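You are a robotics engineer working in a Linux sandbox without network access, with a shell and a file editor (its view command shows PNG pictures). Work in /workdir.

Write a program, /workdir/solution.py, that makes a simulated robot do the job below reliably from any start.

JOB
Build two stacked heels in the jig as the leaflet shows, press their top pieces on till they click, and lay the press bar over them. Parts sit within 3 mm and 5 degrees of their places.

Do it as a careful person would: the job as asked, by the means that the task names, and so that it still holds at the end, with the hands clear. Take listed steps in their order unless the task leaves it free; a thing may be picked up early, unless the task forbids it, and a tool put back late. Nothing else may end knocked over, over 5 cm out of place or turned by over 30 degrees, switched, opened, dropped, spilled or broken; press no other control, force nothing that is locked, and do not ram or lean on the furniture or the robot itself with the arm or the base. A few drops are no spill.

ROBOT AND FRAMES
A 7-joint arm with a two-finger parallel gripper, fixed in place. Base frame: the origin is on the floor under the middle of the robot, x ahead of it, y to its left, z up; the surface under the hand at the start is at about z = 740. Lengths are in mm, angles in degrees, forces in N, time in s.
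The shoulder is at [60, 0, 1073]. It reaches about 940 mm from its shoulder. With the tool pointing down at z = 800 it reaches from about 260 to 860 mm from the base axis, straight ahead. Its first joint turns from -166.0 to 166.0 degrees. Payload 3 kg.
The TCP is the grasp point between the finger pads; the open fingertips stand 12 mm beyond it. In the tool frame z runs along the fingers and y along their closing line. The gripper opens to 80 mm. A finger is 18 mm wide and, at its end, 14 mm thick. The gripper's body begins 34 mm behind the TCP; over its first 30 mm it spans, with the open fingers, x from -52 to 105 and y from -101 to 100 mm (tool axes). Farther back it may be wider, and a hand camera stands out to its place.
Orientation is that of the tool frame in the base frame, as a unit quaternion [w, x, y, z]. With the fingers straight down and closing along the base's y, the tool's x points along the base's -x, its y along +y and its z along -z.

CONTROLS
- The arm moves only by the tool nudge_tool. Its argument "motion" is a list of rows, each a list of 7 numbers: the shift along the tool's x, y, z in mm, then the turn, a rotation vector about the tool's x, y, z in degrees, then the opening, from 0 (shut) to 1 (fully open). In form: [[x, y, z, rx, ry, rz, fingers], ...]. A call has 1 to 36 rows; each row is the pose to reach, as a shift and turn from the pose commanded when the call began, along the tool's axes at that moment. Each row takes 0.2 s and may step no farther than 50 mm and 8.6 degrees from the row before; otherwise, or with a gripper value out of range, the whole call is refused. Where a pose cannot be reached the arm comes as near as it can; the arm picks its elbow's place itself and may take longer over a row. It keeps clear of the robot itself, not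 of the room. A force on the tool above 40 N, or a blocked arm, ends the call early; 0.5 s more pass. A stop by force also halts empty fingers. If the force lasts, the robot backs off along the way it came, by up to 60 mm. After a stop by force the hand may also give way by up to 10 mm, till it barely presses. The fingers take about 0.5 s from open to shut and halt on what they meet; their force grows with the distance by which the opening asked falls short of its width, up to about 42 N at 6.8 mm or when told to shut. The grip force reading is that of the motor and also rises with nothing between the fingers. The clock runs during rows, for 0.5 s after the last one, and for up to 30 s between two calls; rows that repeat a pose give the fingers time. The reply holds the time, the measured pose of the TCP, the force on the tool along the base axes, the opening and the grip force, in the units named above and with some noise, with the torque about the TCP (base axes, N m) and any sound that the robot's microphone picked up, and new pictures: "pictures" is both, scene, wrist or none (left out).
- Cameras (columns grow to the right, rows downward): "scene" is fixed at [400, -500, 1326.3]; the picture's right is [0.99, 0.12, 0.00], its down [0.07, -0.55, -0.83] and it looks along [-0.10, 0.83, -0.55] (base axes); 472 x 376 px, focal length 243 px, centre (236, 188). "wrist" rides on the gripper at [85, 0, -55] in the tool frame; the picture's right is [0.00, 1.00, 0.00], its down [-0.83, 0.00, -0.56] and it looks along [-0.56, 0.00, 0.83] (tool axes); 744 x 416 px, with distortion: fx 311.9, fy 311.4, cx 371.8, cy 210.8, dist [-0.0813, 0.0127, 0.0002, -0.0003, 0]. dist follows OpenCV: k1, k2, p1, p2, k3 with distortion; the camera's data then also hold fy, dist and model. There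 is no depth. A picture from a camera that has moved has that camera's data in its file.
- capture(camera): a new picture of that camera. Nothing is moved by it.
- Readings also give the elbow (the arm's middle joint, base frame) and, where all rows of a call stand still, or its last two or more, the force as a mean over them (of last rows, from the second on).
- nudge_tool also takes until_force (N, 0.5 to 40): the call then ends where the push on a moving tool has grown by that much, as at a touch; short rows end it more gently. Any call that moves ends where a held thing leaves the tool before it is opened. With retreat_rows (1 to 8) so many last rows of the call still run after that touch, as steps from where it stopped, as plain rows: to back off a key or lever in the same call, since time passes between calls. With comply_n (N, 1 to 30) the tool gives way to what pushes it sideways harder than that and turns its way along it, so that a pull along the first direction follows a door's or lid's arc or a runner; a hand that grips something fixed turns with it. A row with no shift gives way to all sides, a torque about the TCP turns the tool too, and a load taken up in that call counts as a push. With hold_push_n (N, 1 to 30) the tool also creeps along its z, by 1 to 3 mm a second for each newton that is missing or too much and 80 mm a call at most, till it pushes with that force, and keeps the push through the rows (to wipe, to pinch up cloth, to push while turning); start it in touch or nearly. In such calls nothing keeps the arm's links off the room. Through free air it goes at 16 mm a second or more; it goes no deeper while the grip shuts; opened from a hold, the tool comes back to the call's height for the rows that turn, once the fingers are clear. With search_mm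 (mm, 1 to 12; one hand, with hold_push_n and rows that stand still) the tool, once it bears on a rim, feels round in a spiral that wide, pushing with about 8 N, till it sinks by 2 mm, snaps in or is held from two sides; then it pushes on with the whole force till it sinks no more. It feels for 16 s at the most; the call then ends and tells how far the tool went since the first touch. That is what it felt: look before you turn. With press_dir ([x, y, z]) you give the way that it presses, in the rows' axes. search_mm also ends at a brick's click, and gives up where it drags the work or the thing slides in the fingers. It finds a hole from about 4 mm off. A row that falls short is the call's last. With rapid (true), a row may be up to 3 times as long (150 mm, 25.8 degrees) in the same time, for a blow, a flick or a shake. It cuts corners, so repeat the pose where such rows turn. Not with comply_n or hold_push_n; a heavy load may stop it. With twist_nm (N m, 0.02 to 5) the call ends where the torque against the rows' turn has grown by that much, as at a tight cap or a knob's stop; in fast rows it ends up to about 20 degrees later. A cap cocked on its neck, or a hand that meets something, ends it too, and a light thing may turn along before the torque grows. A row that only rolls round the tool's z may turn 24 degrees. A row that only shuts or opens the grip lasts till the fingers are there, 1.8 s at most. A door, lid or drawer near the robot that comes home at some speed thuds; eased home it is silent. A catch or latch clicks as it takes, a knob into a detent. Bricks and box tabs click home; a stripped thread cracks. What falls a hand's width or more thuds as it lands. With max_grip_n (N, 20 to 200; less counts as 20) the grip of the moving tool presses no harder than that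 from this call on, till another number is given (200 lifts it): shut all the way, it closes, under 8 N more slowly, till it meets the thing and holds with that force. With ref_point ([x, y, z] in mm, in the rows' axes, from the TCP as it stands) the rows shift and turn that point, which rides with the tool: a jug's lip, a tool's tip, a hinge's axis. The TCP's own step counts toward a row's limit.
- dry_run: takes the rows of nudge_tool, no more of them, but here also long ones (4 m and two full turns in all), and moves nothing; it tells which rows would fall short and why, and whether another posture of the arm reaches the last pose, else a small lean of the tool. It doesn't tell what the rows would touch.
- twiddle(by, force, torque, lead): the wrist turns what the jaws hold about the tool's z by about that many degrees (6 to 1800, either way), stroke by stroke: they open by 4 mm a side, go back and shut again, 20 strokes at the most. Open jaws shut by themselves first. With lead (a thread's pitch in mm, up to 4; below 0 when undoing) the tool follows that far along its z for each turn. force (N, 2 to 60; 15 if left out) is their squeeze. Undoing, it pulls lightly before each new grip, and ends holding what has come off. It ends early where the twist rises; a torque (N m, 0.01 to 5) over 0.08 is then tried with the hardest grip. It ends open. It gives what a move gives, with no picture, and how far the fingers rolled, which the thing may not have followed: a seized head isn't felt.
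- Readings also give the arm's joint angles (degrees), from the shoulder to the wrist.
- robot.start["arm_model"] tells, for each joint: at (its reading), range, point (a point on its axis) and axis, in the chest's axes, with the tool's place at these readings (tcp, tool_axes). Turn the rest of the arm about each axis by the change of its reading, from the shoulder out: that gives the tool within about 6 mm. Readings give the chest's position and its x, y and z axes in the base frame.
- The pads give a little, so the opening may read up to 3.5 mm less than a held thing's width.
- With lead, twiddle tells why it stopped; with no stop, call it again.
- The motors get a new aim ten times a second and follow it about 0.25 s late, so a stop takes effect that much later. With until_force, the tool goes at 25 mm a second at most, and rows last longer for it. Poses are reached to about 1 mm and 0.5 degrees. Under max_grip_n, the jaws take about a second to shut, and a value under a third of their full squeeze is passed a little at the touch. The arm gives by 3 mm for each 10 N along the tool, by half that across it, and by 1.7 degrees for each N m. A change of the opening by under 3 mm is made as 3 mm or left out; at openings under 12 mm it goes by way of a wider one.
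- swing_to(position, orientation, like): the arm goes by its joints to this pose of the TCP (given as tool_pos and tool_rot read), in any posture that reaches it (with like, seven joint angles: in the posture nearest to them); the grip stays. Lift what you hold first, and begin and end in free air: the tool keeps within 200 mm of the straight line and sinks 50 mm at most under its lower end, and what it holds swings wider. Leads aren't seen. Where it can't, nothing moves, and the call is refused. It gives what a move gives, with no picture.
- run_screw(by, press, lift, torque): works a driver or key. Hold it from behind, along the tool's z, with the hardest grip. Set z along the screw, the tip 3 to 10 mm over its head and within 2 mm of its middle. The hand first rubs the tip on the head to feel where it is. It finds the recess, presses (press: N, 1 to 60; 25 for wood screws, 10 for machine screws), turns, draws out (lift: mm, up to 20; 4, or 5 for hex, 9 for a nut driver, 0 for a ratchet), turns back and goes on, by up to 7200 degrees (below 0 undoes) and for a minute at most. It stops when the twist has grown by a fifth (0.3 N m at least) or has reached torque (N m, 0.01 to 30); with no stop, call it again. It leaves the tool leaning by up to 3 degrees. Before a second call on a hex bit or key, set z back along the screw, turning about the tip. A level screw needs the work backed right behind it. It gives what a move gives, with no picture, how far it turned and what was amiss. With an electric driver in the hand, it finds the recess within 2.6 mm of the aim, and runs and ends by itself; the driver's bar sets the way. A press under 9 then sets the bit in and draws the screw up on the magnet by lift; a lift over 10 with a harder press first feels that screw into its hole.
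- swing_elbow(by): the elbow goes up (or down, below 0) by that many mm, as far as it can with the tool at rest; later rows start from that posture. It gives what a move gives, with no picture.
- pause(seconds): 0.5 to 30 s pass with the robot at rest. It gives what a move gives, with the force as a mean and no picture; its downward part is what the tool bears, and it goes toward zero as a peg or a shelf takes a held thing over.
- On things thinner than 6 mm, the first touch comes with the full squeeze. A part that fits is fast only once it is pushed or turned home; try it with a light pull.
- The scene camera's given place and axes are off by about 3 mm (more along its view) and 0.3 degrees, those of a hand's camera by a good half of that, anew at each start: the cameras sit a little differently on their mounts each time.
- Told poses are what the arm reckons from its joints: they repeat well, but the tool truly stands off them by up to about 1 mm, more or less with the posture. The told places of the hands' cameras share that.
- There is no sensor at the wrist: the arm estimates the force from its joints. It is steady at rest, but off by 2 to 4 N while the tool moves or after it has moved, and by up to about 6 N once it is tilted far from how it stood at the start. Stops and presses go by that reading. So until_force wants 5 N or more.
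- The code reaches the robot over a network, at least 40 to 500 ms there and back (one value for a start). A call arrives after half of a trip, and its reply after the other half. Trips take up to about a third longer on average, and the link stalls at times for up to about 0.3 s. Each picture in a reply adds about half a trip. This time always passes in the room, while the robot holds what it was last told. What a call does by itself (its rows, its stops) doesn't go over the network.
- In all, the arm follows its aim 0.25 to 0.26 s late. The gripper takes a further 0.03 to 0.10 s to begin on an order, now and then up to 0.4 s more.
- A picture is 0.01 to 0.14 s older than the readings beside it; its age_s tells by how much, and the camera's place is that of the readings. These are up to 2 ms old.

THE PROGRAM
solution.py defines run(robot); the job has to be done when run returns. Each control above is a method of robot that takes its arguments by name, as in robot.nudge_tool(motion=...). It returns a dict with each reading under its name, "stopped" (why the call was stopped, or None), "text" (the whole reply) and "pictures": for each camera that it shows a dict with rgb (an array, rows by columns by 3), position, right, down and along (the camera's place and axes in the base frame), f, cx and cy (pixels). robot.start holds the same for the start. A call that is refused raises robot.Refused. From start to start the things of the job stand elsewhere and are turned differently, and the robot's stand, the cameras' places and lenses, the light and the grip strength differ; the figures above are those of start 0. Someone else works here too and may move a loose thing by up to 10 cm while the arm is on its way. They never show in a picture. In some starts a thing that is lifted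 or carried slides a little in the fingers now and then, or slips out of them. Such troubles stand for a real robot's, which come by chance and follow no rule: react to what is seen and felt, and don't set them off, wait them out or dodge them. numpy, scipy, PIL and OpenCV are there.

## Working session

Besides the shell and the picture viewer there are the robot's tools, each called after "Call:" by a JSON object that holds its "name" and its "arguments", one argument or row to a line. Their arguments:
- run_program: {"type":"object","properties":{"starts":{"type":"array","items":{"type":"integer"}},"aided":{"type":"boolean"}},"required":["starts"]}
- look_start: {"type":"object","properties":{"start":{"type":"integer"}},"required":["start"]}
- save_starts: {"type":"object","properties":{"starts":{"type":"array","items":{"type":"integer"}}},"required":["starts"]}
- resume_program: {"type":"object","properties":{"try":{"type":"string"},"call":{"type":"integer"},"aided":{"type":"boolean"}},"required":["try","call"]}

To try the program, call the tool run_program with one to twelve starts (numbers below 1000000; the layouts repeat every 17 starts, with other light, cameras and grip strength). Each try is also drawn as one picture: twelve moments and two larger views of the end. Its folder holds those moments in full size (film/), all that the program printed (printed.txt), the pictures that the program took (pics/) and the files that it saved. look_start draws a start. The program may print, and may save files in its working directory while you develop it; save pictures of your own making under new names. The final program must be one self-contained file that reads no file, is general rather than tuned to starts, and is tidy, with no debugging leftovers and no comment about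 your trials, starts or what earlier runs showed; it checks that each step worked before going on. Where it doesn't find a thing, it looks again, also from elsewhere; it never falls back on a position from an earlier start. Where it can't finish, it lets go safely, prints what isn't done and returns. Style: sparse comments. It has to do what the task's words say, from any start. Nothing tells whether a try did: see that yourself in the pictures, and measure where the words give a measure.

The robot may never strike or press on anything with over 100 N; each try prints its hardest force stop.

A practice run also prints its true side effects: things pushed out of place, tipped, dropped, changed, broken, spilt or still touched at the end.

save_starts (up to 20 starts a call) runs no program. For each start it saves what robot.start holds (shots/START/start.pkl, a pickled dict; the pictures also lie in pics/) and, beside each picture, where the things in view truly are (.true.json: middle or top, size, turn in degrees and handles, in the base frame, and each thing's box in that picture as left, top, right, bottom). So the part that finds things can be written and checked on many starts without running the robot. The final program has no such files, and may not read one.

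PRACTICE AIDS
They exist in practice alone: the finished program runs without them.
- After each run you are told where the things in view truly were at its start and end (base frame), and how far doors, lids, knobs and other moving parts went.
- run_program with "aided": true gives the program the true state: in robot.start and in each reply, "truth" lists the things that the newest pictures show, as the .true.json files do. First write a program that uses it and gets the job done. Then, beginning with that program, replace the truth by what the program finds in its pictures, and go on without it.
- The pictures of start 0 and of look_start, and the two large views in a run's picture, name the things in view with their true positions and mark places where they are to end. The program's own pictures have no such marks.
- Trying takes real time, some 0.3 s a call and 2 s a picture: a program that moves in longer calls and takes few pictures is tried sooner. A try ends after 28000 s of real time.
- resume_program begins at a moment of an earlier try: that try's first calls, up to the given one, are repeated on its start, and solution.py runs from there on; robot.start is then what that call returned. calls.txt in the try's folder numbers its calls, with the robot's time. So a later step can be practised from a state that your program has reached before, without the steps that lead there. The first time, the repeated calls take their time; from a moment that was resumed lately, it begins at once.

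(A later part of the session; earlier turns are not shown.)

```bash
cd /workdir && ls && wc -l src/*.py && cat build.sh && cat src/a_geom.py src/b_vision.py
```

```text
__pycache__
base0.py
build.sh
dv.py
g.py
lg.sh
m1.png
m2.png
m3.png
mont.py
pics
runs
shots
solution.py
src
start0
sv.py
t1.py
vis0.py
x1.py
  190 src/a_geom.py
  260 src/b_vision.py
  134 src/c_arm.py
  209 src/d_site.py
  353 src/e_job.py
   79 src/z_dev.py
 1225 total
cd /workdir; if [ "$1" = final ]; then cat src/[a-y]_*.py > solution.py; else cat src/[a-y]_*.py src/z_dev.py $1 > solution.py; fi; python3 -m py_compile solution.py && wc -l solution.py
"""Build two stacked heels in the jig and lay the press bar over them.

Millimetres, degrees and newtons; poses are 4 x 4 matrices. A part's frame sits on its
underside, midway between its holes or pins, with x through them and y toward the round
end. The jig's frame sits on the bench, midway between the posts.
"""
import functools
import itertools
import math

import cv2
import numpy as np
from numpy.linalg import inv, norm
from scipy import ndimage
from scipy.optimize import least_squares, linear_sum_assignment
from scipy.spatial.transform import Rotation

BENCH = 740.0
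FLAT, PIN_X, PIN_TOP = 17.9, 9.0, 66.0
BASE_TOP, PLATE_TOP, POCKET_X, POST_X, POST_TOP = 12.0, 16.0, 58.0, 125.0, 111.0
SHOULDER = np.array([60.0, 0.0, 1073.0])
FULL_GAP, FINGERTIP, PALM = 80.0, 12.0, 34.0


class Trouble(Exception):
    """A step did not work."""


# ---------------------------------------------------------------- geometry

def shift(x=0.0, y=0.0, z=0.0):
    pose = np.eye(4)
    pose[:3, 3] = x, y, z
    return pose


def turn(x=0.0, y=0.0, z=0.0):
    pose = np.eye(4)
    pose[:3, :3] = cv2.Rodrigues(np.radians([x, y, z]))[0]
    return pose


def offset(six):
    return shift(*six[:3]) @ turn(*six[3:])


def between(a, b):
    """Shift and rotation vector from pose a to pose b, in a's axes."""
    step = inv(a) @ b
    return np.r_[step[:3, 3], Rotation.from_matrix(step[:3, :3]).as_rotvec(degrees=True)]


def apply(pose, points):
    return np.asarray(points, float) @ pose[:3, :3].T + pose[:3, 3]


def wrap(angle, middle=0.0):
    return (angle - middle + 180) % 360 - 180 + middle


def heading(vector):
    return math.degrees(math.atan2(vector[1], vector[0]))


def tilt(pose):
    return math.degrees(math.acos(np.clip(pose[2, 2], -1, 1)))


def level(place, yaw):
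    return shift(*place) @ turn(z=yaw)


def at_height(pose, z):
    return shift(z=z - pose[2, 3]) @ pose


def polar(place):
    away = place[:2] - SHOULDER[:2]
    return norm(away), heading(away)


def around(radius, azimuth, z):
    angle = math.radians(azimuth)
    return np.array([SHOULDER[0] + radius * math.cos(angle), SHOULDER[1] + radius * math.sin(angle), z])


def hand(place, yaw, lean=0.0):
    """Tool pointing down, its camera looking along yaw and its tips leaning that way."""
    return level(place, yaw) @ turn(y=180 - lean)


def corners(*spans):
    return np.array(list(itertools.product(*spans)), float)


def disc(size):
    return cv2.getStructuringElement(cv2.MORPH_ELLIPSE, (size, size))


# ---------------------------------------------------------------- models

def straight(a, b, count, trim=3.0):
    """Outline points with outward normals along a counter-clockwise side."""
    a, b = np.array(a, float), np.array(b, float)
    way = (b - a) / norm(b - a)
    return np.c_[np.linspace(a + trim * way, b - trim * way, count), np.tile([way[1], -way[0]], (count, 1))]


def arc(middle, radius, sweep, count):
    angle = np.radians(sweep * (np.arange(count) + 0.5) / count)
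    normal = np.c_[np.cos(angle), np.sin(angle)]
    return np.c_[middle + radius * normal, normal]


def dee(width, length, flat=FLAT):
    x, y = width / 2, length - flat - width / 2
    return np.vstack([straight((-x, -flat), (x, -flat), 16), straight((x, -flat), (x, y + 2), 8),
                      arc((0, y), x, 180, 26), straight((-x, y + 2), (-x, -flat), 8)])


def oblong(x, front, back, long_count, short_count):
    return np.vstack([straight((-x, front), (x, front), long_count), straight((x, front), (x, back), short_count),
                      straight((x, back), (-x, back), long_count), straight((-x, back), (-x, front), short_count)])


def cutouts(outline, x):
    inward = outline * [1, 1, -1, -1]
    return np.vstack([inward - [x, 0, 0, 0], inward + [x, 0, 0, 0]])


def rim(outline, z, darker):
    """Edge rows: point, normal, and whether the picture must get darker along the normal."""
    ones = np.ones(len(outline))
    return np.c_[outline[:, :2], z * ones, outline[:, 2:], 0 * ones, darker * ones]


class Shape:
    """A flat part. Its colour is log red/blue, log green/blue and log green, less the bench's."""

    def __init__(self, name, width, length, thick, colour, bevels, outline=None, holes=None):
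        self.name, self.width, self.length, self.thick = name, width, length, thick
        self.colour, self.foot, self.brow = np.array(colour), bevels[0], thick - bevels[1]
        self.outline = dee(width, length) if outline is None else outline
        self.holes = np.zeros((0, 4)) if holes is None else holes
        front = self.outline[:, 1].min()
        self.middle = np.array([0, front + length / 2, thick])
        ring = np.vstack([self.outline[:, :2], [[-width / 2, front], [width / 2, front]]])
        self.solid = np.vstack([np.c_[ring, np.full(len(ring), z)] for z in (0, thick)])
        self.filled = np.vstack([self.solid * [scale, scale, 1] for scale in (1, 0.5)])
        self.search = (18, np.arange(0, 360, 6)) if outline is None else (70, np.arange(0, 180, 1.5))

    def edges(self, eye, focal):
        sight = eye - np.c_[self.outline[:, :2], np.full(len(self.outline), self.thick)]
        wall = focal * self.thick * np.sum(sight[:, :2] * self.outline[:, 2:], 1) / np.sum(sight ** 2, 1)
        if len(self.holes):
            top, foot = np.full(len(wall), True), (wall > 5) & (self is not PLATE)
        else:
            top, foot = (wall <= 0) | (wall > 5), wall > 0
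        darker = (wall > 1.5) | (self is PLATE)
        return np.vstack([rim(self.outline[top], self.brow, darker[top]),
                          rim(self.outline[foot], self.foot, False), rim(self.holes, self.thick, True)])


def lift(name, width, colour):
    return Shape(name + " lift", width, width + 1.9, 9.0, colour, (1.1, 0), holes=cutouts(arc((0, 0), 2.9, 360, 10), PIN_X))


SEAT = Shape("heel seat", 58.0, 60.0, 14.0, (0.46, 0.21, -0.33), (1.3, 0.7))
LIFTS = [lift("brown", 54.8, (1.04, 0.45, -0.48)), lift("tan", 51.3, (0.84, 0.46, 0.21)),
         lift("red", 47.8, (1.33, 0.23, -0.77)), lift("cream", 44.3, (0.57, 0.30, 0.38)),
         lift("green", 40.8, (0.35, 0.51, -0.25))]
TOP = Shape("top piece", 37.9, 39.0, 10.0, (0.35, 0.13, -0.86), (1.1, 0))
BAR = Shape("press bar", 280.0, 26.0, 16.0, (1.8, 1.35, 0.18), (1.1, 0), oblong(140, -13, 13, 50, 8),
            cutouts(arc((0, 0), 4.7, 360, 12), POST_X))
PLATE = Shape("jig", 210.0, 92.0, PLATE_TOP, (0.38, 0.15, 0.1), (0, 0), oblong(105, -34.1, 57.8, 40, 18),
              cutouts(dee(59.2, 61.4, 19), POCKET_X))
LAYERS = [SEAT, *LIFTS, TOP]
KINDS = [*LAYERS, BAR]
JIG_BASE = corners((-145, 145), (-59, 70), (0, BASE_TOP))
BACKDROP = [(0, 0, 0), (0, 0, -0.5), (0.27, 0.09, -0.3), (0.36, 0.14, 0.2)]


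def finger_boxes(gap):
    inner = gap / 2
    return [box for side in (-1, 1) for box in (
        ((-9, 9), (side * inner, side * (inner + 14)), (-9, FINGERTIP)),
        ((-10, 10), (side * (inner + 7), side * (inner + 21)), (-16, -5)),
        ((-11, 11), (side * (inner + 11), side * (inner + 28)), (-PALM, -14)))]


# ---------------------------------------------------------------- vision

class View:
    """A picture from the hand's camera; mount is that camera's offset from its told place."""

    def __init__(self, picture, tool, gap, mount):
        self.tool, self.told = tool, shift(*picture["position"])
        self.told[:3, :3] = Rotation.from_matrix(
            np.transpose([picture["right"], picture["down"], picture["along"]])).as_matrix()
        self.pose = self.told @ mount
        self.focal = picture["f"]
        self.lens = np.array([[picture["f"], 0, picture["cx"]],
                              [0, picture.get("fy", picture["f"]), picture["cy"]], [0, 0, 1]])
        self.dist = np.array(picture.get("dist", np.zeros(5)), float)
        self.image = cv2.GaussianBlur(np.asarray(picture["rgb"], np.float32), (0, 0), 0.6)
        red, green, blue = cv2.split(np.log(cv2.GaussianBlur(self.image, (0, 0), 1) + 8))
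        tint = np.dstack([red - blue, green - blue, green])
        bluish = tint[..., 0] < min(-0.3, np.percentile(tint[..., 0], 10) + 0.15)
        bench = np.median(tint[bluish], 0) if bluish.any() else np.median(tint, (0, 1))
        self.tint = tint - bench
        self.bench = norm(self.tint[..., :2], axis=2) < 0.16
        self.blind = self.cover([apply(tool, corners(*box)) for box in finger_boxes(gap)], 8)
        self.blind[:5] = self.blind[-5:] = self.blind[:, :5] = self.blind[:, -5:] = True

    def project(self, points):
        local = (points - self.pose[:3, 3]) @ self.pose[:3, :3]
        depth = np.maximum(local[..., 2], 1)
        x, y = np.clip(local[..., 0] / depth, -3, 3), np.clip(local[..., 1] / depth, -3, 3)
        k1, k2, p1, p2, k3 = self.dist
        r = x * x + y * y
        gain = 1 + r * (k1 + r * (k2 + r * k3))
        bent = np.stack([x * gain + 2 * p1 * x * y + p2 * (r + 2 * x * x),
                         y * gain + 2 * p2 * x * y + p1 * (r + 2 * y * y)], -1)
        return bent * self.lens.diagonal()[:2] + self.lens[:2, 2]

    def ground(self, pixels, z):
        flat = cv2.undistortPoints(np.reshape(pixels, (-1, 1, 2)).astype(float), self.lens, self.dist)[:, 0]
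        rays = np.c_[flat, np.ones(len(flat))] @ self.pose[:3, :3].T
        return self.pose[:3, 3] + rays * (z - self.pose[2, 3]) / np.minimum(rays[:, 2:], -0.01)

    def cover(self, solids, margin=2):
        mask = np.zeros(self.image.shape[:2], np.uint8)
        for solid in solids:
            hull = cv2.convexHull(np.round(self.project(solid)).astype(np.int32))
            cv2.fillConvexPoly(mask, hull, 1)
            cv2.polylines(mask, [hull], True, 1, 2 * margin + 1)
        return mask > 0

    def read(self, layer, pixels, outside=0, how=cv2.INTER_NEAREST):
        grid = pixels.astype(np.float32).reshape(len(pixels), -1, 2)
        source = layer.view(np.uint8) if layer.dtype == bool else layer
        values = cv2.remap(source, grid, None, how, borderValue=outside)
        return values.reshape(pixels.shape[:-1] + layer.shape[2:]).astype(layer.dtype)

    def shows(self, pixels):
        return ~self.read(self.blind, pixels, 1)

    def kinds(self):
        """For each pixel, the number of the kind of part whose colour it has."""
        colours = [kind.colour for kind in KINDS] + BACKDROP
        return np.where(self.blind, -1, np.argmin([colour_gap(self.tint, colour) for colour in colours], 0))

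    def edges(self, shape, pose):
        return shape.edges(apply(inv(pose), self.pose[:3, 3]), self.focal)


class Trace:
    """The picture's edges within some pixels of where a shape's edges should be."""

    def __init__(self, view, shape, pose, reach):
        edges = view.edges(shape, pose)
        points, outward = edges[:, :3], edges[:, 3:6]
        pixels = view.project(apply(pose, points))
        along = view.project(apply(pose, points + 0.1 * np.cross([0, 0, 1], outward))) - pixels
        along /= norm(along, axis=1, keepdims=True) + 1e-9
        across = along[:, ::-1] * [-1, 1]
        steps = np.arange(-reach - 2, reach + 2.01, 0.25)
        line = pixels[:, None] + across[:, None] * steps[:, None]
        profile = sum(view.read(view.image, line + side * along[:, None], how=cv2.INTER_CUBIC) for side in (-1.2, 0, 1.2))
        slope = ndimage.gaussian_filter1d(profile, 3, axis=1, order=1) * 4 / 3
        strength = np.where(edges[:, 6:] > 0, np.maximum(-slope.sum(2), 0) / 1.7, norm(slope, axis=2))
        before, here, after = strength[:, 7:-9], strength[:, 8:-8], strength[:, 9:-7]
        peaks = (here >= before) & (here > after) & (here > 2.5)
        score = peaks * np.sqrt(here) * (1 - 0.6 * (steps[8:-8] / reach) ** 2)
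        best = np.arange(len(edges)), score.argmax(1)
        bend = np.minimum(before[best] - 2 * here[best] + after[best], -1e-6)
        found = steps[8:-8][best[1]] + 0.125 * (before[best] - after[best]) / bend
        shown = view.shows(pixels)
        keep = shown & peaks[best]
        self.view, self.shown, self.total = view, shown.sum(), len(edges)
        self.points, self.across = points[keep], across[keep]
        self.pixels = (pixels + across * found[:, None])[keep]

    def misses(self, pose):
        return np.sum((self.view.project(apply(pose, self.points)) - self.pixels) * self.across, 1)


class Fit:
    """A pose refined on the pictures' edges; slack is how far each of its six values may be off."""

    def __init__(self, views, shape, guess, slack=(5, 5, 0.1, 0.05, 0.05, 8), reaches=(4, 2.5, 1.5)):
        def misses(values):
            pose = guess @ offset(values * slack)
            return np.concatenate([trace.misses(pose) for trace in traces])

        change, unit = np.zeros(6), np.eye(6)
        for reach in reaches:
            traces = [Trace(view, shape, guess @ offset(change * slack), reach) for view in views]
            for _ in range(4):
                miss = misses(change)
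                rate = np.stack([misses(change + 1e-3 * way) - miss for way in unit], 1) * 1e3
                weighted = rate.T / (1 + (miss / (0.3 * reach)) ** 2)
                change -= np.linalg.solve(weighted @ rate + unit, weighted @ miss + change)
        self.shape, self.change = shape, change * slack
        self.pose = guess @ offset(self.change)
        self.middle = apply(self.pose, shape.middle)
        self.range = norm(self.middle - views[0].pose[:3, 3])
        shown = sum(trace.shown for trace in traces)
        self.seen = shown / sum(trace.total for trace in traces)
        self.support = np.sum(abs(misses(change)) < 0.7) / max(shown, 1)


def match(view, shape, guess, radius, yaws, cell=1.5):
    """The turn about its middle and the shift in its plane that best put a shape on the picture's edges."""
    span = int(radius / cell)
    half = int(0.75 * max(shape.width, shape.length) / cell) + span + 12
    axis = cell * np.arange(-half, half + 1)
    frame = guess @ shift(*shape.middle)
    pixels = view.project(apply(frame, np.dstack([*np.meshgrid(axis, axis), np.zeros((len(axis),) * 2)])))
    plan = np.log(view.read(view.image, pixels, how=cv2.INTER_LINEAR) + 20)
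    shown = ndimage.binary_erosion(view.shows(pixels))
    by_y, by_x = np.gradient(plan, axis=(0, 1))
    slopes = np.array([norm(by_x * math.cos(a) + by_y * math.sin(a), axis=2) for a in np.arange(12) * math.pi / 12])
    maps = np.maximum(slopes - np.roll(slopes, 6, 0), 0) / (slopes + 0.06) * shown
    maps = ndimage.gaussian_filter(maps, (0, 0.7, 0.7))
    windows = np.lib.stride_tricks.sliding_window_view(maps, (2 * span + 1,) * 2, (1, 2))
    eye, results = apply(inv(frame), view.pose[:3, 3]), []
    for yaw in yaws:
        spun = turn(z=yaw) @ shift(*-shape.middle)
        edges = view.edges(shape, frame @ spun)
        points = apply(spun, edges[:, :3])
        flat = eye[:2] + (points[:, :2] - eye[:2]) * eye[2] / (eye[2] - points[:, 2:])
        column, row = np.clip(np.round(flat / cell).astype(int) + half - span, 0, 2 * (half - span)).T
        way = np.round((np.degrees(np.arctan2(edges[:, 4], edges[:, 3])) + yaw) / 15).astype(int) % 12
        score = windows[way, row, column].mean(0)
        y, x = np.unravel_index(score.argmax(), score.shape)
        results.append((score.max(), frame @ shift((x - span) * cell, (y - span) * cell) @ spun))
    return max(results, key=lambda result: result[0])[1]


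def colour_gap(tint, colour):
    return norm((tint - np.float32(colour)) * np.float32([1, 1, 0.4]), axis=-1)


def has_colour(view, shape, pose):
    face = np.c_[shape.outline[:, :2], np.full(len(shape.outline), shape.thick)]
    pixels = view.project(apply(pose, np.vstack([shape.middle + k * (face - shape.middle) for k in (0.4, 0.75)])))
    pixels = pixels[view.shows(pixels)]
    if len(pixels) < 10:
        return False
    tint = np.median(view.read(view.tint, pixels), 0)
    rivals = [kind.colour for kind in KINDS] + BACKDROP[:2]
    return colour_gap(tint, shape.colour) < min(colour_gap(tint, rival) for rival in rivals) + 0.1


def patches(view, mask, z, least, most):
    """Middles of the mask's patches whose area at height z lies within the limits."""
    solid = cv2.morphologyEx(mask.astype(np.uint8), cv2.MORPH_OPEN, np.ones((5, 5), np.uint8))
    for contour in cv2.findContours(solid, cv2.RETR_EXTERNAL, cv2.CHAIN_APPROX_SIMPLE)[0]:
        moments = cv2.moments(view.ground(contour, z)[:, :2].astype(np.float32))
        if least < moments["m00"] < most:
            middle = np.array([moments["m10"], moments["m01"]]) / moments["m00"]
            if 200 < polar(middle)[0] < 1050:
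                yield middle


def find_parts(view, bench, skip):
    """The parts that lie flat on the bench, outside the mask."""
    for index, shape in enumerate(KINDS):
        area = shape.width * shape.length
        for middle in patches(view, (view.kinds == index) & ~skip, bench + shape.thick, 0.3 * area, 2.2 * area):
            guess = shift(*middle - shape.middle[:2], bench)
            if norm(guess[:3, 3] - view.pose[:3, 3]) > 1.9 * (view.pose[2, 3] - bench):
                continue
            fit = Fit([view], shape, match(view, shape, guess, *shape.search))
            brim = rim(shape.outline, shape.thick, False)
            beside = view.project(apply(fit.pose, np.vstack([brim[:, :3] + k * brim[:, 3:6] for k in (10, 20)])))
            on_bench = view.read(view.bench, beside).mean() > 0.2
            if fit.support > 0.6 and fit.seen > 0.75 and on_bench and has_colour(view, shape, fit.pose):
                yield fit


def find_strays(views, shape, space):
    """Parts of that kind at any height and tilt, at those of the points where all views show their colour."""
    score = 0
    for view in views:
        mask, size = np.float32(view.kinds == KINDS.index(shape)), shape.width / 5
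        blob = cv2.GaussianBlur(mask, (0, 0), size) - cv2.GaussianBlur(mask, (0, 0), 3 * size)
        score = score + view.read(blob, view.project(space.reshape(len(space), -1, 3))).ravel()
    points = space.reshape(-1, 3)
    tilts = [turn(angle * math.cos(way), angle * math.sin(way)) for angle, count in ((0, 1), (16, 6), (36, 10), (58, 14))
             for way in np.arange(count) * 2 * math.pi / count]
    for _ in range(4):
        point, best = points[score.argmax()], None
        score[norm((points - point)[:, :2], axis=1) < 35] = -1
        for tilted in tilts:
            guess = shift(*point) @ tilted @ shift(*-shape.middle)
            view = min(views, key=lambda view: slant(view, guess))
            if slant(view, guess) > 65:
                continue
            fit = Fit(views, shape, match(view, shape, guess, *shape.search), (6, 6, 6, 8, 8, 8), (7, 4, 2.5, 1.5))
            if fit.seen > 0.5 and has_colour(view, shape, fit.pose) and (not best or fit.support > best.support):
                best = fit
                if best.support > 0.85:
                    break
        if best and best.support > 0.5:
            yield best


def slant(view, pose):
    eye = apply(inv(pose), view.pose[:3, 3])
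    return heading((eye[2], norm(eye[:2])))


def find_jig(view):
    grey = (norm(view.tint[..., :2] - PLATE.colour[:2], axis=2) < 0.2) & ~view.bench & ~view.blind
    for middle in patches(view, grey, BENCH + BASE_TOP, 22000, 60000):
        guess = match(view, PLATE, shift(*middle - PLATE.middle[:2], BENCH), 50, np.arange(0, 360, 2), 2.5)
        fit = Fit([view], PLATE, guess, (8, 8, 8, 0.1, 0.1, 5), (6, 4, 2.5, 1.5))
        if fit.support > 0.6 and fit.seen > 0.75:
            return fit
    return None


def calibrate(views, jig):
    """The camera's offset on its mount and the jig's pose, from views of the jig from several sides."""
    slack = np.array([2, 2, 2, 0.15, 0.15, 0.15, 20, 20, 20, 0.05, 0.05, 5])
    values = np.zeros(12)

    def aim(trial):
        for view in views:
            view.pose = view.told @ offset(trial[:6])
        return jig @ offset(trial[6:])

    def misses(trial):
        pose = aim(trial)
        return np.concatenate([trace.misses(pose) for trace in traces])

    aim(values)
    fits = [Fit([view], PLATE, match(view, PLATE, jig, 14, (-1, 0, 1)), (5, 5, 5, 0.3, 0.3, 2), (6, 4, 2)) for view in views]
    traces = [Trace(view, PLATE, fit.pose, 1.5) for view, fit in zip(views, fits) if fit.support > 0.55 and fit.seen > 0.5]
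    if len(traces) < 3:
        raise Trouble("the jig was not seen well enough")
    for scale in (5, 1, 0.5, 0.5):
        weight = 1 / np.sqrt(1 + (misses(values) / scale) ** 2)
        values = least_squares(lambda trial: np.r_[0.5 * weight * misses(trial), trial / slack], values).x
    return offset(values[:6]), aim(values)
```

```bash
cd /workdir && cat src/c_arm.py src/d_site.py
```

```text
# ---------------------------------------------------------------- arm

class Arm:
    def __init__(self, robot):
        self.robot, self.mount, self.opening, self.clicks = robot, np.eye(4), FULL_GAP, 0
        self.note(robot.start)
        model, chest = robot.start["arm_model"], np.array(robot.start["chest position"])
        self.zero, self.limits = np.array(model["at"]), np.array(model["range"])
        self.pivots, self.axes = np.array(model["point"]) + chest, np.array(model["axis"])
        self.home = self.pose

    def note(self, reply):
        w, x, y, z = reply["tool_rot"]
        self.reply, self.pose = reply, shift(*reply["tool_pos"])
        self.pose[:3, :3] = Rotation.from_quat([x, y, z, w]).as_matrix()
        self.gap = reply["finger_gap"]
        self.clicks += "snap" in reply["text"] or "click" in reply["text"]

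    def order(self, control, **arguments):
        try:
            self.note(control(**arguments))
        except self.robot.Refused as refusal:
            raise Trouble(f"the robot refused a move: {refusal}") from refusal

    def move(self, *goals, step=40.0, settle=0, opening=None, **options):
        """Goes through the poses in rows of that step; tells whether it got to the end."""
        if opening is not None:
            self.opening = min(opening, FULL_GAP)
        poses, last = [], self.pose
        for goal in goals:
            way = between(last, goal)
            count = max(1, math.ceil(max(norm(way[:3]) / step, norm(way[3:]) / 7.5)))
            poses += [last @ offset(way * (i + 1) / count) for i in range(count)]
            last = goal
        poses += [last] * settle
        now, later = poses[:36], poses[36:]
        rows = [[float(value) for value in (*between(self.pose, pose), self.opening / FULL_GAP)] for pose in now]
        self.order(self.robot.nudge_tool, motion=rows, **options)
        if self.reply["stopped"] or "out of reach" in self.reply["text"]:
            return False
        return self.move(*later, step=step, **options) if later else True

    def jaws(self, opening):
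        self.move(settle=4, opening=opening)

    def look(self):
        self.move(settle=1, pictures="wrist")
        return View(self.reply["pictures"]["wrist"], self.pose, self.gap, self.mount)

    def raise_elbow(self):
        aside = turn(z=-polar(self.pose[:3, 3])[1])[1, :3] @ (np.array(self.reply["elbow"]) - SHOULDER)
        if abs(aside) > 35:
            self.order(self.robot.swing_elbow, by=100)

    def chain(self, joints):
        carried, pivots, axes = np.eye(4), [], []
        for pivot, axis, angle in zip(self.pivots, self.axes, joints - self.zero):
            pivots.append(apply(carried, pivot))
            axes.append(carried[:3, :3] @ axis)
            carried = carried @ shift(*pivot) @ turn(*axis * angle) @ shift(*-pivot)
        return carried @ self.home, np.array(pivots), np.array(axes)

    def forearm(self, goal, spare=6.0):
        """Points under the wrist and forearm at that tool pose, or None if it is out of reach."""
        if too_far(goal):
            return None
        joints = np.array([polar(goal[:3, 3])[1], 40, 0, 95, 0, 45, -twist(goal)], float)
        for _ in range(40):
            tool, pivots, axes = self.chain(joints)
            miss = between(tool, goal)
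            if norm(miss) < 0.3:
                break
            miss = np.r_[tool[:3, :3] @ miss[:3], 200 * tool[:3, :3] @ np.radians(miss[3:])]
            rate = np.c_[np.cross(axes, tool[:3, 3] - pivots), 200 * axes]
            change = np.degrees(rate @ np.linalg.solve(rate.T @ rate + 50 * np.eye(6), miss))
            joints += change * min(1, 15 / abs(change).max())
        else:
            return None
        if np.any(joints < self.limits[:, 0] + spare) or np.any(joints > self.limits[:, 1] - spare):
            return None
        sheet = corners(np.arange(-260, 61, 8), np.arange(-62, 131, 8))
        return pivots[5] + sheet @ axes[4:6] - [0, 0, 58]


def too_far(tool):
    to_flange = tool[:3, 3] - 207 * tool[:3, 2] - SHOULDER
    along = to_flange @ tool[:3, 2]
    return math.hypot(along, norm(to_flange - along * tool[:3, 2]) - 88) > 715.5


def within_reach(tool):
    inward = (SHOULDER - around(3, polar(tool[:3, 3])[1], 0))[:2]
    while too_far(tool):
        tool = shift(*inward) @ tool
    return tool


def twist(tool):
    """The hand's yaw from the outward direction, unwrapped to the wrist's range."""
    return wrap(heading(tool[:3, 1]) - 90 - polar(tool[:3, 3])[1], 45)


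def sweep(start, goal):
    """Tool poses from start to goal, going round the robot and the way the wrist can turn."""
    ends = []
    for tool in (start, goal):
        radius, azimuth = polar(tool[:3, 3])
        upright = hand(tool[:3, 3], azimuth + twist(tool))
        ends.append(np.r_[radius, azimuth, tool[2, 3], twist(tool), between(upright, tool)[3:]])
    way = ends[1] - ends[0]
    length = math.hypot(way[0], math.radians(way[1]) * max(ends[0][0], ends[1][0]), way[2])
    count = 1 + int(max(length / 32, (abs(way[1] + way[3]) + norm(way[4:])) / 7.2))
    return [within_reach(hand(around(*at[:3]), at[1] + at[3]) @ turn(*at[4:])) for at in np.linspace(*ends, count + 1)[1:]]


def box_points(box, spacing, margin):
    spans = [np.linspace(min(span) - margin, max(span) + margin, int((np.ptp(span) + 2 * margin) / spacing) + 2) for span in box]
    points = np.stack(np.meshgrid(*spans), -1).reshape(-1, 3)
    return points[np.any((points == points.min(0)) | (points == points.max(0)), 1)]


BODY = np.vstack([box_points(box, 7, 3) for box in (
    ((-21, 21), (-101, 101), (-60, -PALM)), ((-27, 27), (-102, 102), (-110, -60)),
    ((-52, -20), (-18, 18), (-84, -38)), ((75, 113), (-15, 15), (-86, -48)), ((25, 80), (-7, 7), (-100, -68)),
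    ((-45, 45), (-100, 100), (-150, -106)), ((-48, 48), (-48, 48), (-215, -150)))])


@functools.lru_cache
def finger_points(gap, margin):
    points = np.vstack([box_points(box, 3.5, margin) for box in finger_boxes(gap)])
    return np.c_[np.clip(points[:, 0], -11, 11) * np.where(points[:, 2] > 5, 9 / (9 + margin), 1),
                 points[:, 1], np.minimum(points[:, 2], FINGERTIP)]


# ---------------------------------------------------------------- the bench and what stands on it

class Part:
    def __init__(self, shape):
        self.shape, self.pose, self.range = shape, np.eye(4), math.inf
        self.placed = self.lost = False

    @property
    def middle(self):
        return apply(self.pose, self.shape.middle)

    def solids(self):
        pins = [corners((x - 3, x + 3), (-3, 3), (0, PIN_TOP)) for x in (-PIN_X, PIN_X) if self.shape is SEAT]
        return [apply(self.pose, solid) for solid in (self.shape.solid, *pins)]


class Site:
    """What is known of the bench, with its obstacles as a map of heights."""
    CELL, SIZE = 2.0, 1200

    def __init__(self, jig):
        self.jig, self.bench, self.parts, self.leaflet = jig, jig[2, 3], [], None
        axis = (np.arange(0, self.SIZE, 2) + 0.5 - self.SIZE // 2) * self.CELL
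        self.plane = np.dstack([*np.meshgrid(axis, axis), np.full((len(axis),) * 2, self.bench)])
        self.bare, self.seen = np.zeros((2, len(axis), len(axis)), bool)
        self.free = np.zeros((self.SIZE,) * 2, bool)
        self.fixed, self.clutter = np.full((2, self.SIZE, self.SIZE), self.bench, np.float32)
        posts = [corners((x - 5, x + 5), (-5, 5), (POST_TOP,)) for x in (-POST_X, POST_X)]
        bolts = [corners((x - 7, x + 7), (y - 7, y + 7), (PLATE_TOP,)) for x in (-133, 133) for y in (-47, 58)]
        for solid in (JIG_BASE, corners((-105, 105), (-34, 58), (PLATE_TOP,)), *posts, *bolts):
            self.stamp(self.fixed, apply(jig, solid))

    def home(self, shape, side):
        return self.jig @ shift(side * POCKET_X, 0, BASE_TOP + sum(kind.thick for kind in KINDS[:KINDS.index(shape)]))

    def cells(self, points):
        return np.clip(np.round(points[..., :2] / self.CELL).astype(np.int32) + self.SIZE // 2, 0, self.SIZE - 1)

    def at(self, layer, points):
        cells = self.cells(points)
        return layer[cells[..., 1], cells[..., 0]]

    def stamp(self, heights, solid):
        hull = cv2.convexHull(self.cells(solid))
        x, y, width, height = cv2.boundingRect(hull)
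        inside = cv2.fillConvexPoly(np.zeros((height, width), np.uint8), hull - [x, y], 1)
        window = heights[y:y + height, x:x + width]
        np.maximum(window, inside * solid[:, 2].max(), out=window)

    def heights(self, without=None):
        heights = np.maximum(self.fixed, self.clutter)
        for part in self.parts:
            if part is not without:
                for solid in part.solids():
                    self.stamp(heights, solid)
        return heights

    def clearance(self, heights, points):
        return np.min(points[:, 2] - self.at(heights, points))

    def map_bench(self, views):
        for view in views:
            pixels = view.project(self.plane)
            shown = view.shows(pixels) & (norm(self.plane - view.pose[:3, 3], axis=2) < 750)
            self.seen |= shown
            self.bare |= ndimage.binary_opening(shown & view.read(view.bench, pixels), iterations=2)
        self.leaflet = self.find_leaflet()

    def find_leaflet(self):
        """The pose of the leaflet's foot: a straight edge behind the jig, with bare bench before and beside it."""
        grid = np.dstack([*np.meshgrid(np.arange(-560, 560, 4), np.arange(100, 500, 4)), np.zeros((100, 280))])
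        pattern = np.zeros((16, 115), np.float32)
        pattern[:4], pattern[4:, :5], pattern[4:, -5:], pattern[4:, 5:-5] = 1, 1, 1, -0.5
        bareness, results = 2 * np.float32(self.bare) - self.seen, []
        for yaw in range(-20, 21):
            frame = self.jig @ turn(z=yaw)
            column, row = np.moveaxis(self.cells(apply(frame, grid)) // 2, 2, 0)
            score = cv2.matchTemplate(bareness[row, column], pattern, cv2.TM_CCORR)
            y, x = np.unravel_index(score.argmax(), score.shape)
            results.append((score.max() / abs(pattern).sum(), frame @ shift(*grid[y + 4, x + 57] - [0, 2, 0])))
        score, pose = max(results, key=lambda result: result[0])
        return pose if score > 0.7 else None

    def behind_leaflet(self, point):
        if self.leaflet is None:
            return False
        x, y, _ = apply(inv(self.leaflet), point)
        return y > 0 and abs(x) < 215

    def map_clutter(self):
        """Whatever hides the bench in all views and is no known thing counts as a tall obstacle."""
        self.clutter[:] = self.bench
        labels = ndimage.label(self.bare)[0]
        largest = labels == 1 + np.bincount(labels.ravel())[1:].argmax()
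        hull = cv2.convexHull(np.argwhere(largest)[:, ::-1])
        top = self.seen & (cv2.fillConvexPoly(np.zeros(labels.shape, np.uint8), hull, 1) > 0)
        known = ndimage.binary_dilation(self.at(self.heights(), self.plane) > self.bench + 1, iterations=3)
        heights = 130.0 * ndimage.binary_opening(top & ~self.bare & ~known, np.ones((7, 7)))
        if self.leaflet is None:
            heights[apply(inv(self.jig), self.plane)[..., 1] > 130] *= 2
        else:
            x, y, _ = np.moveaxis(apply(inv(self.leaflet), self.plane), 2, 0)
            under = (abs(x) < 220) & (y > -12) & (y < 210)
            heights[under] = np.clip(16 + 1.65 * y[under], 0, 270)
        self.clutter[:] = self.bench + np.kron(heights, np.ones((2, 2)))
        self.free = np.kron(ndimage.binary_erosion(top, iterations=8), np.ones((2, 2))) > 0

    def observe(self, views):
        """Updates the loose parts from the views; returns those that they show."""
        fixtures = [apply(self.jig, JIG_BASE)] + [part.solids()[0] for part in self.parts if part.placed]
        fits = [fit for view in views for fit in find_parts(view, self.bench, view.cover(fixtures))]
        groups = []
        for fit in sorted(fits, key=lambda fit: fit.range / fit.support):
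            if not self.behind_leaflet(fit.middle):
                same = [group for group in groups if norm(group[0].middle - fit.middle) < 15]
                (same[0] if same else groups).append(fit if same else [fit])
        groups.sort(key=lambda group: -sum(fit.support for fit in group))
        found = []
        for shape in KINDS:
            old = [part for part in self.parts if part.shape is shape and not part.placed]
            new = [group[0] for group in groups if group[0].shape is shape][:len(old) + self.missing(shape)]
            gaps = np.reshape([norm(fit.middle - part.middle) for fit in new for part in old], (len(new), len(old)))
            pairs = dict(zip(*linear_sum_assignment(np.sqrt(gaps))))
            for i, fit in enumerate(new):
                part, gap = (old[pairs[i]], gaps[i, pairs[i]]) if i in pairs else (None, math.inf)
                if gap > 25 and self.missing(shape):
                    part = Part(shape)
                    self.parts.append(part)
                elif not part or (gap > 160 and not part.lost):
                    continue
                if part.lost or gap > 4 or fit.range < max(1.2 * part.range, 330):
                    self.update(part, fit)
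                found.append(part)
        return found

    def update(self, part, fit):
        reversed_bar = part.shape is BAR and fit.pose[:3, 0] @ self.jig[:3, 0] < 0
        part.pose, part.range, part.lost = fit.pose @ turn(z=180 * reversed_bar), fit.range, False

    def lies_flat(self, pose):
        return tilt(pose) < 3 and abs(pose[2, 3] - self.bench) < 2.5

    def missing(self, shape):
        return (1 if shape is BAR else 2) - sum(part.shape is shape for part in self.parts)


# ---------------------------------------------------------------- grips

class Grip:
    """A way to hold a part: the tool's pose in the part's frame."""

    def __init__(self, place, yaw, width, cost, lean=0.0, play=12.0, final=False):
        self.tool, self.final = hand(place, yaw, lean), final
        self.width, self.opening = width, min(width + play, FULL_GAP)
        self.cost = cost + (12 - play) + (0 if final else 100)


def tip_height(lean, above):
    return above + FINGERTIP * math.cos(math.radians(lean)) + 9 * abs(math.sin(math.radians(lean)))


def fitting_grips(shape, side):
    """Grips with which the hand clears the posts in the jig: jaws across it, the camera toward its middle."""
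    yaw = 0 if side > 0 else 180
    if shape is SEAT:
        return [Grip((-side * PIN_X, 0, PIN_TOP - PALM + 6), yaw, 5, 0, final=True)]
    yaws = (0, 180) if shape is BAR else (yaw,)
    place = (0, shape.middle[1], tip_height(0, 2))
    return [Grip(place, yaw, shape.length, 0, play=play, final=True) for yaw in yaws for play in (12, 6)]


@functools.cache
def fetching_grips(shape):
    """All other grips, to bring a part out of a tight or far place."""
    if shape is SEAT:
        lines = [((x, 0), yaw, 5, abs(yaw) / 10) for x in (-PIN_X, PIN_X) for yaw in (0, -20, 20)]
        lines.append(((0, 0), 90, 2 * PIN_X + 5, 12))
    elif shape is BAR:
        lines = [((x, 0), 0, shape.length, abs(x) / 2) for x in range(-120, 121, 30)]
    else:
        radius = shape.width / 2
        centre = np.array([0, shape.length - FLAT - radius])
        lines = [((x, shape.middle[1]), 0, shape.length, 2 * abs(x)) for x in (0, -4, 4)]
        lines += [((0, centre[1] - y), 90, shape.width, abs(y - 6)) for y in (-2, 6, 16)]
        for x in (-radius, radius):
            to_corner = np.array([x, -FLAT]) - centre
            far = norm(to_corner) - 0.8
            lines.append((centre + to_corner / norm(to_corner) * (far - radius) / 2, heading(to_corner) - 90, far + radius, 22))
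    leans = [0] + [way * lean for lean in (8, 16, 22, 27, 32, 37, 41, 45) for way in (1, -1)]
    # skew of the jaws, their play, the fingertips' height over the part's underside, and what that costs
    manners = ((0, 12, 1.5, 0), (0, 6, 1.5, 0), (-9, 12, 1.5, 15), (9, 12, 1.5, 15), (0, 10, shape.thick - 3.1, 70))
    return [Grip((*place, PIN_TOP - PALM + 7 if shape is SEAT else tip_height(lean, above)),
                 yaw + flip + skew, width, cost + extra + abs(lean) / 2, lean, play)
            for place, yaw, width, cost in lines for flip in (0, 180) for lean in leans for skew, play, above, extra in manners]


def awkwardness(tool):
    return (180 - tilt(tool)) / 2 + 40 * abs(tool[2, 1])


def sits_at(pose, home):
    miss = between(home, pose)
    return norm(miss[:3]) < 2.8 and norm(miss[3:]) < 4.5


PROBES = {SEAT: ((0, -0.7), (0, -1.2), (0.7, -0.7), (-0.7, -0.7), (0, 0), (1.2, -1.2), (-1.2, -1.2), (0, 0.6)),
          BAR: ((0, 0), (3, 0), (-3, 0), (0, 0), (6, 0), (-6, 0))}
```

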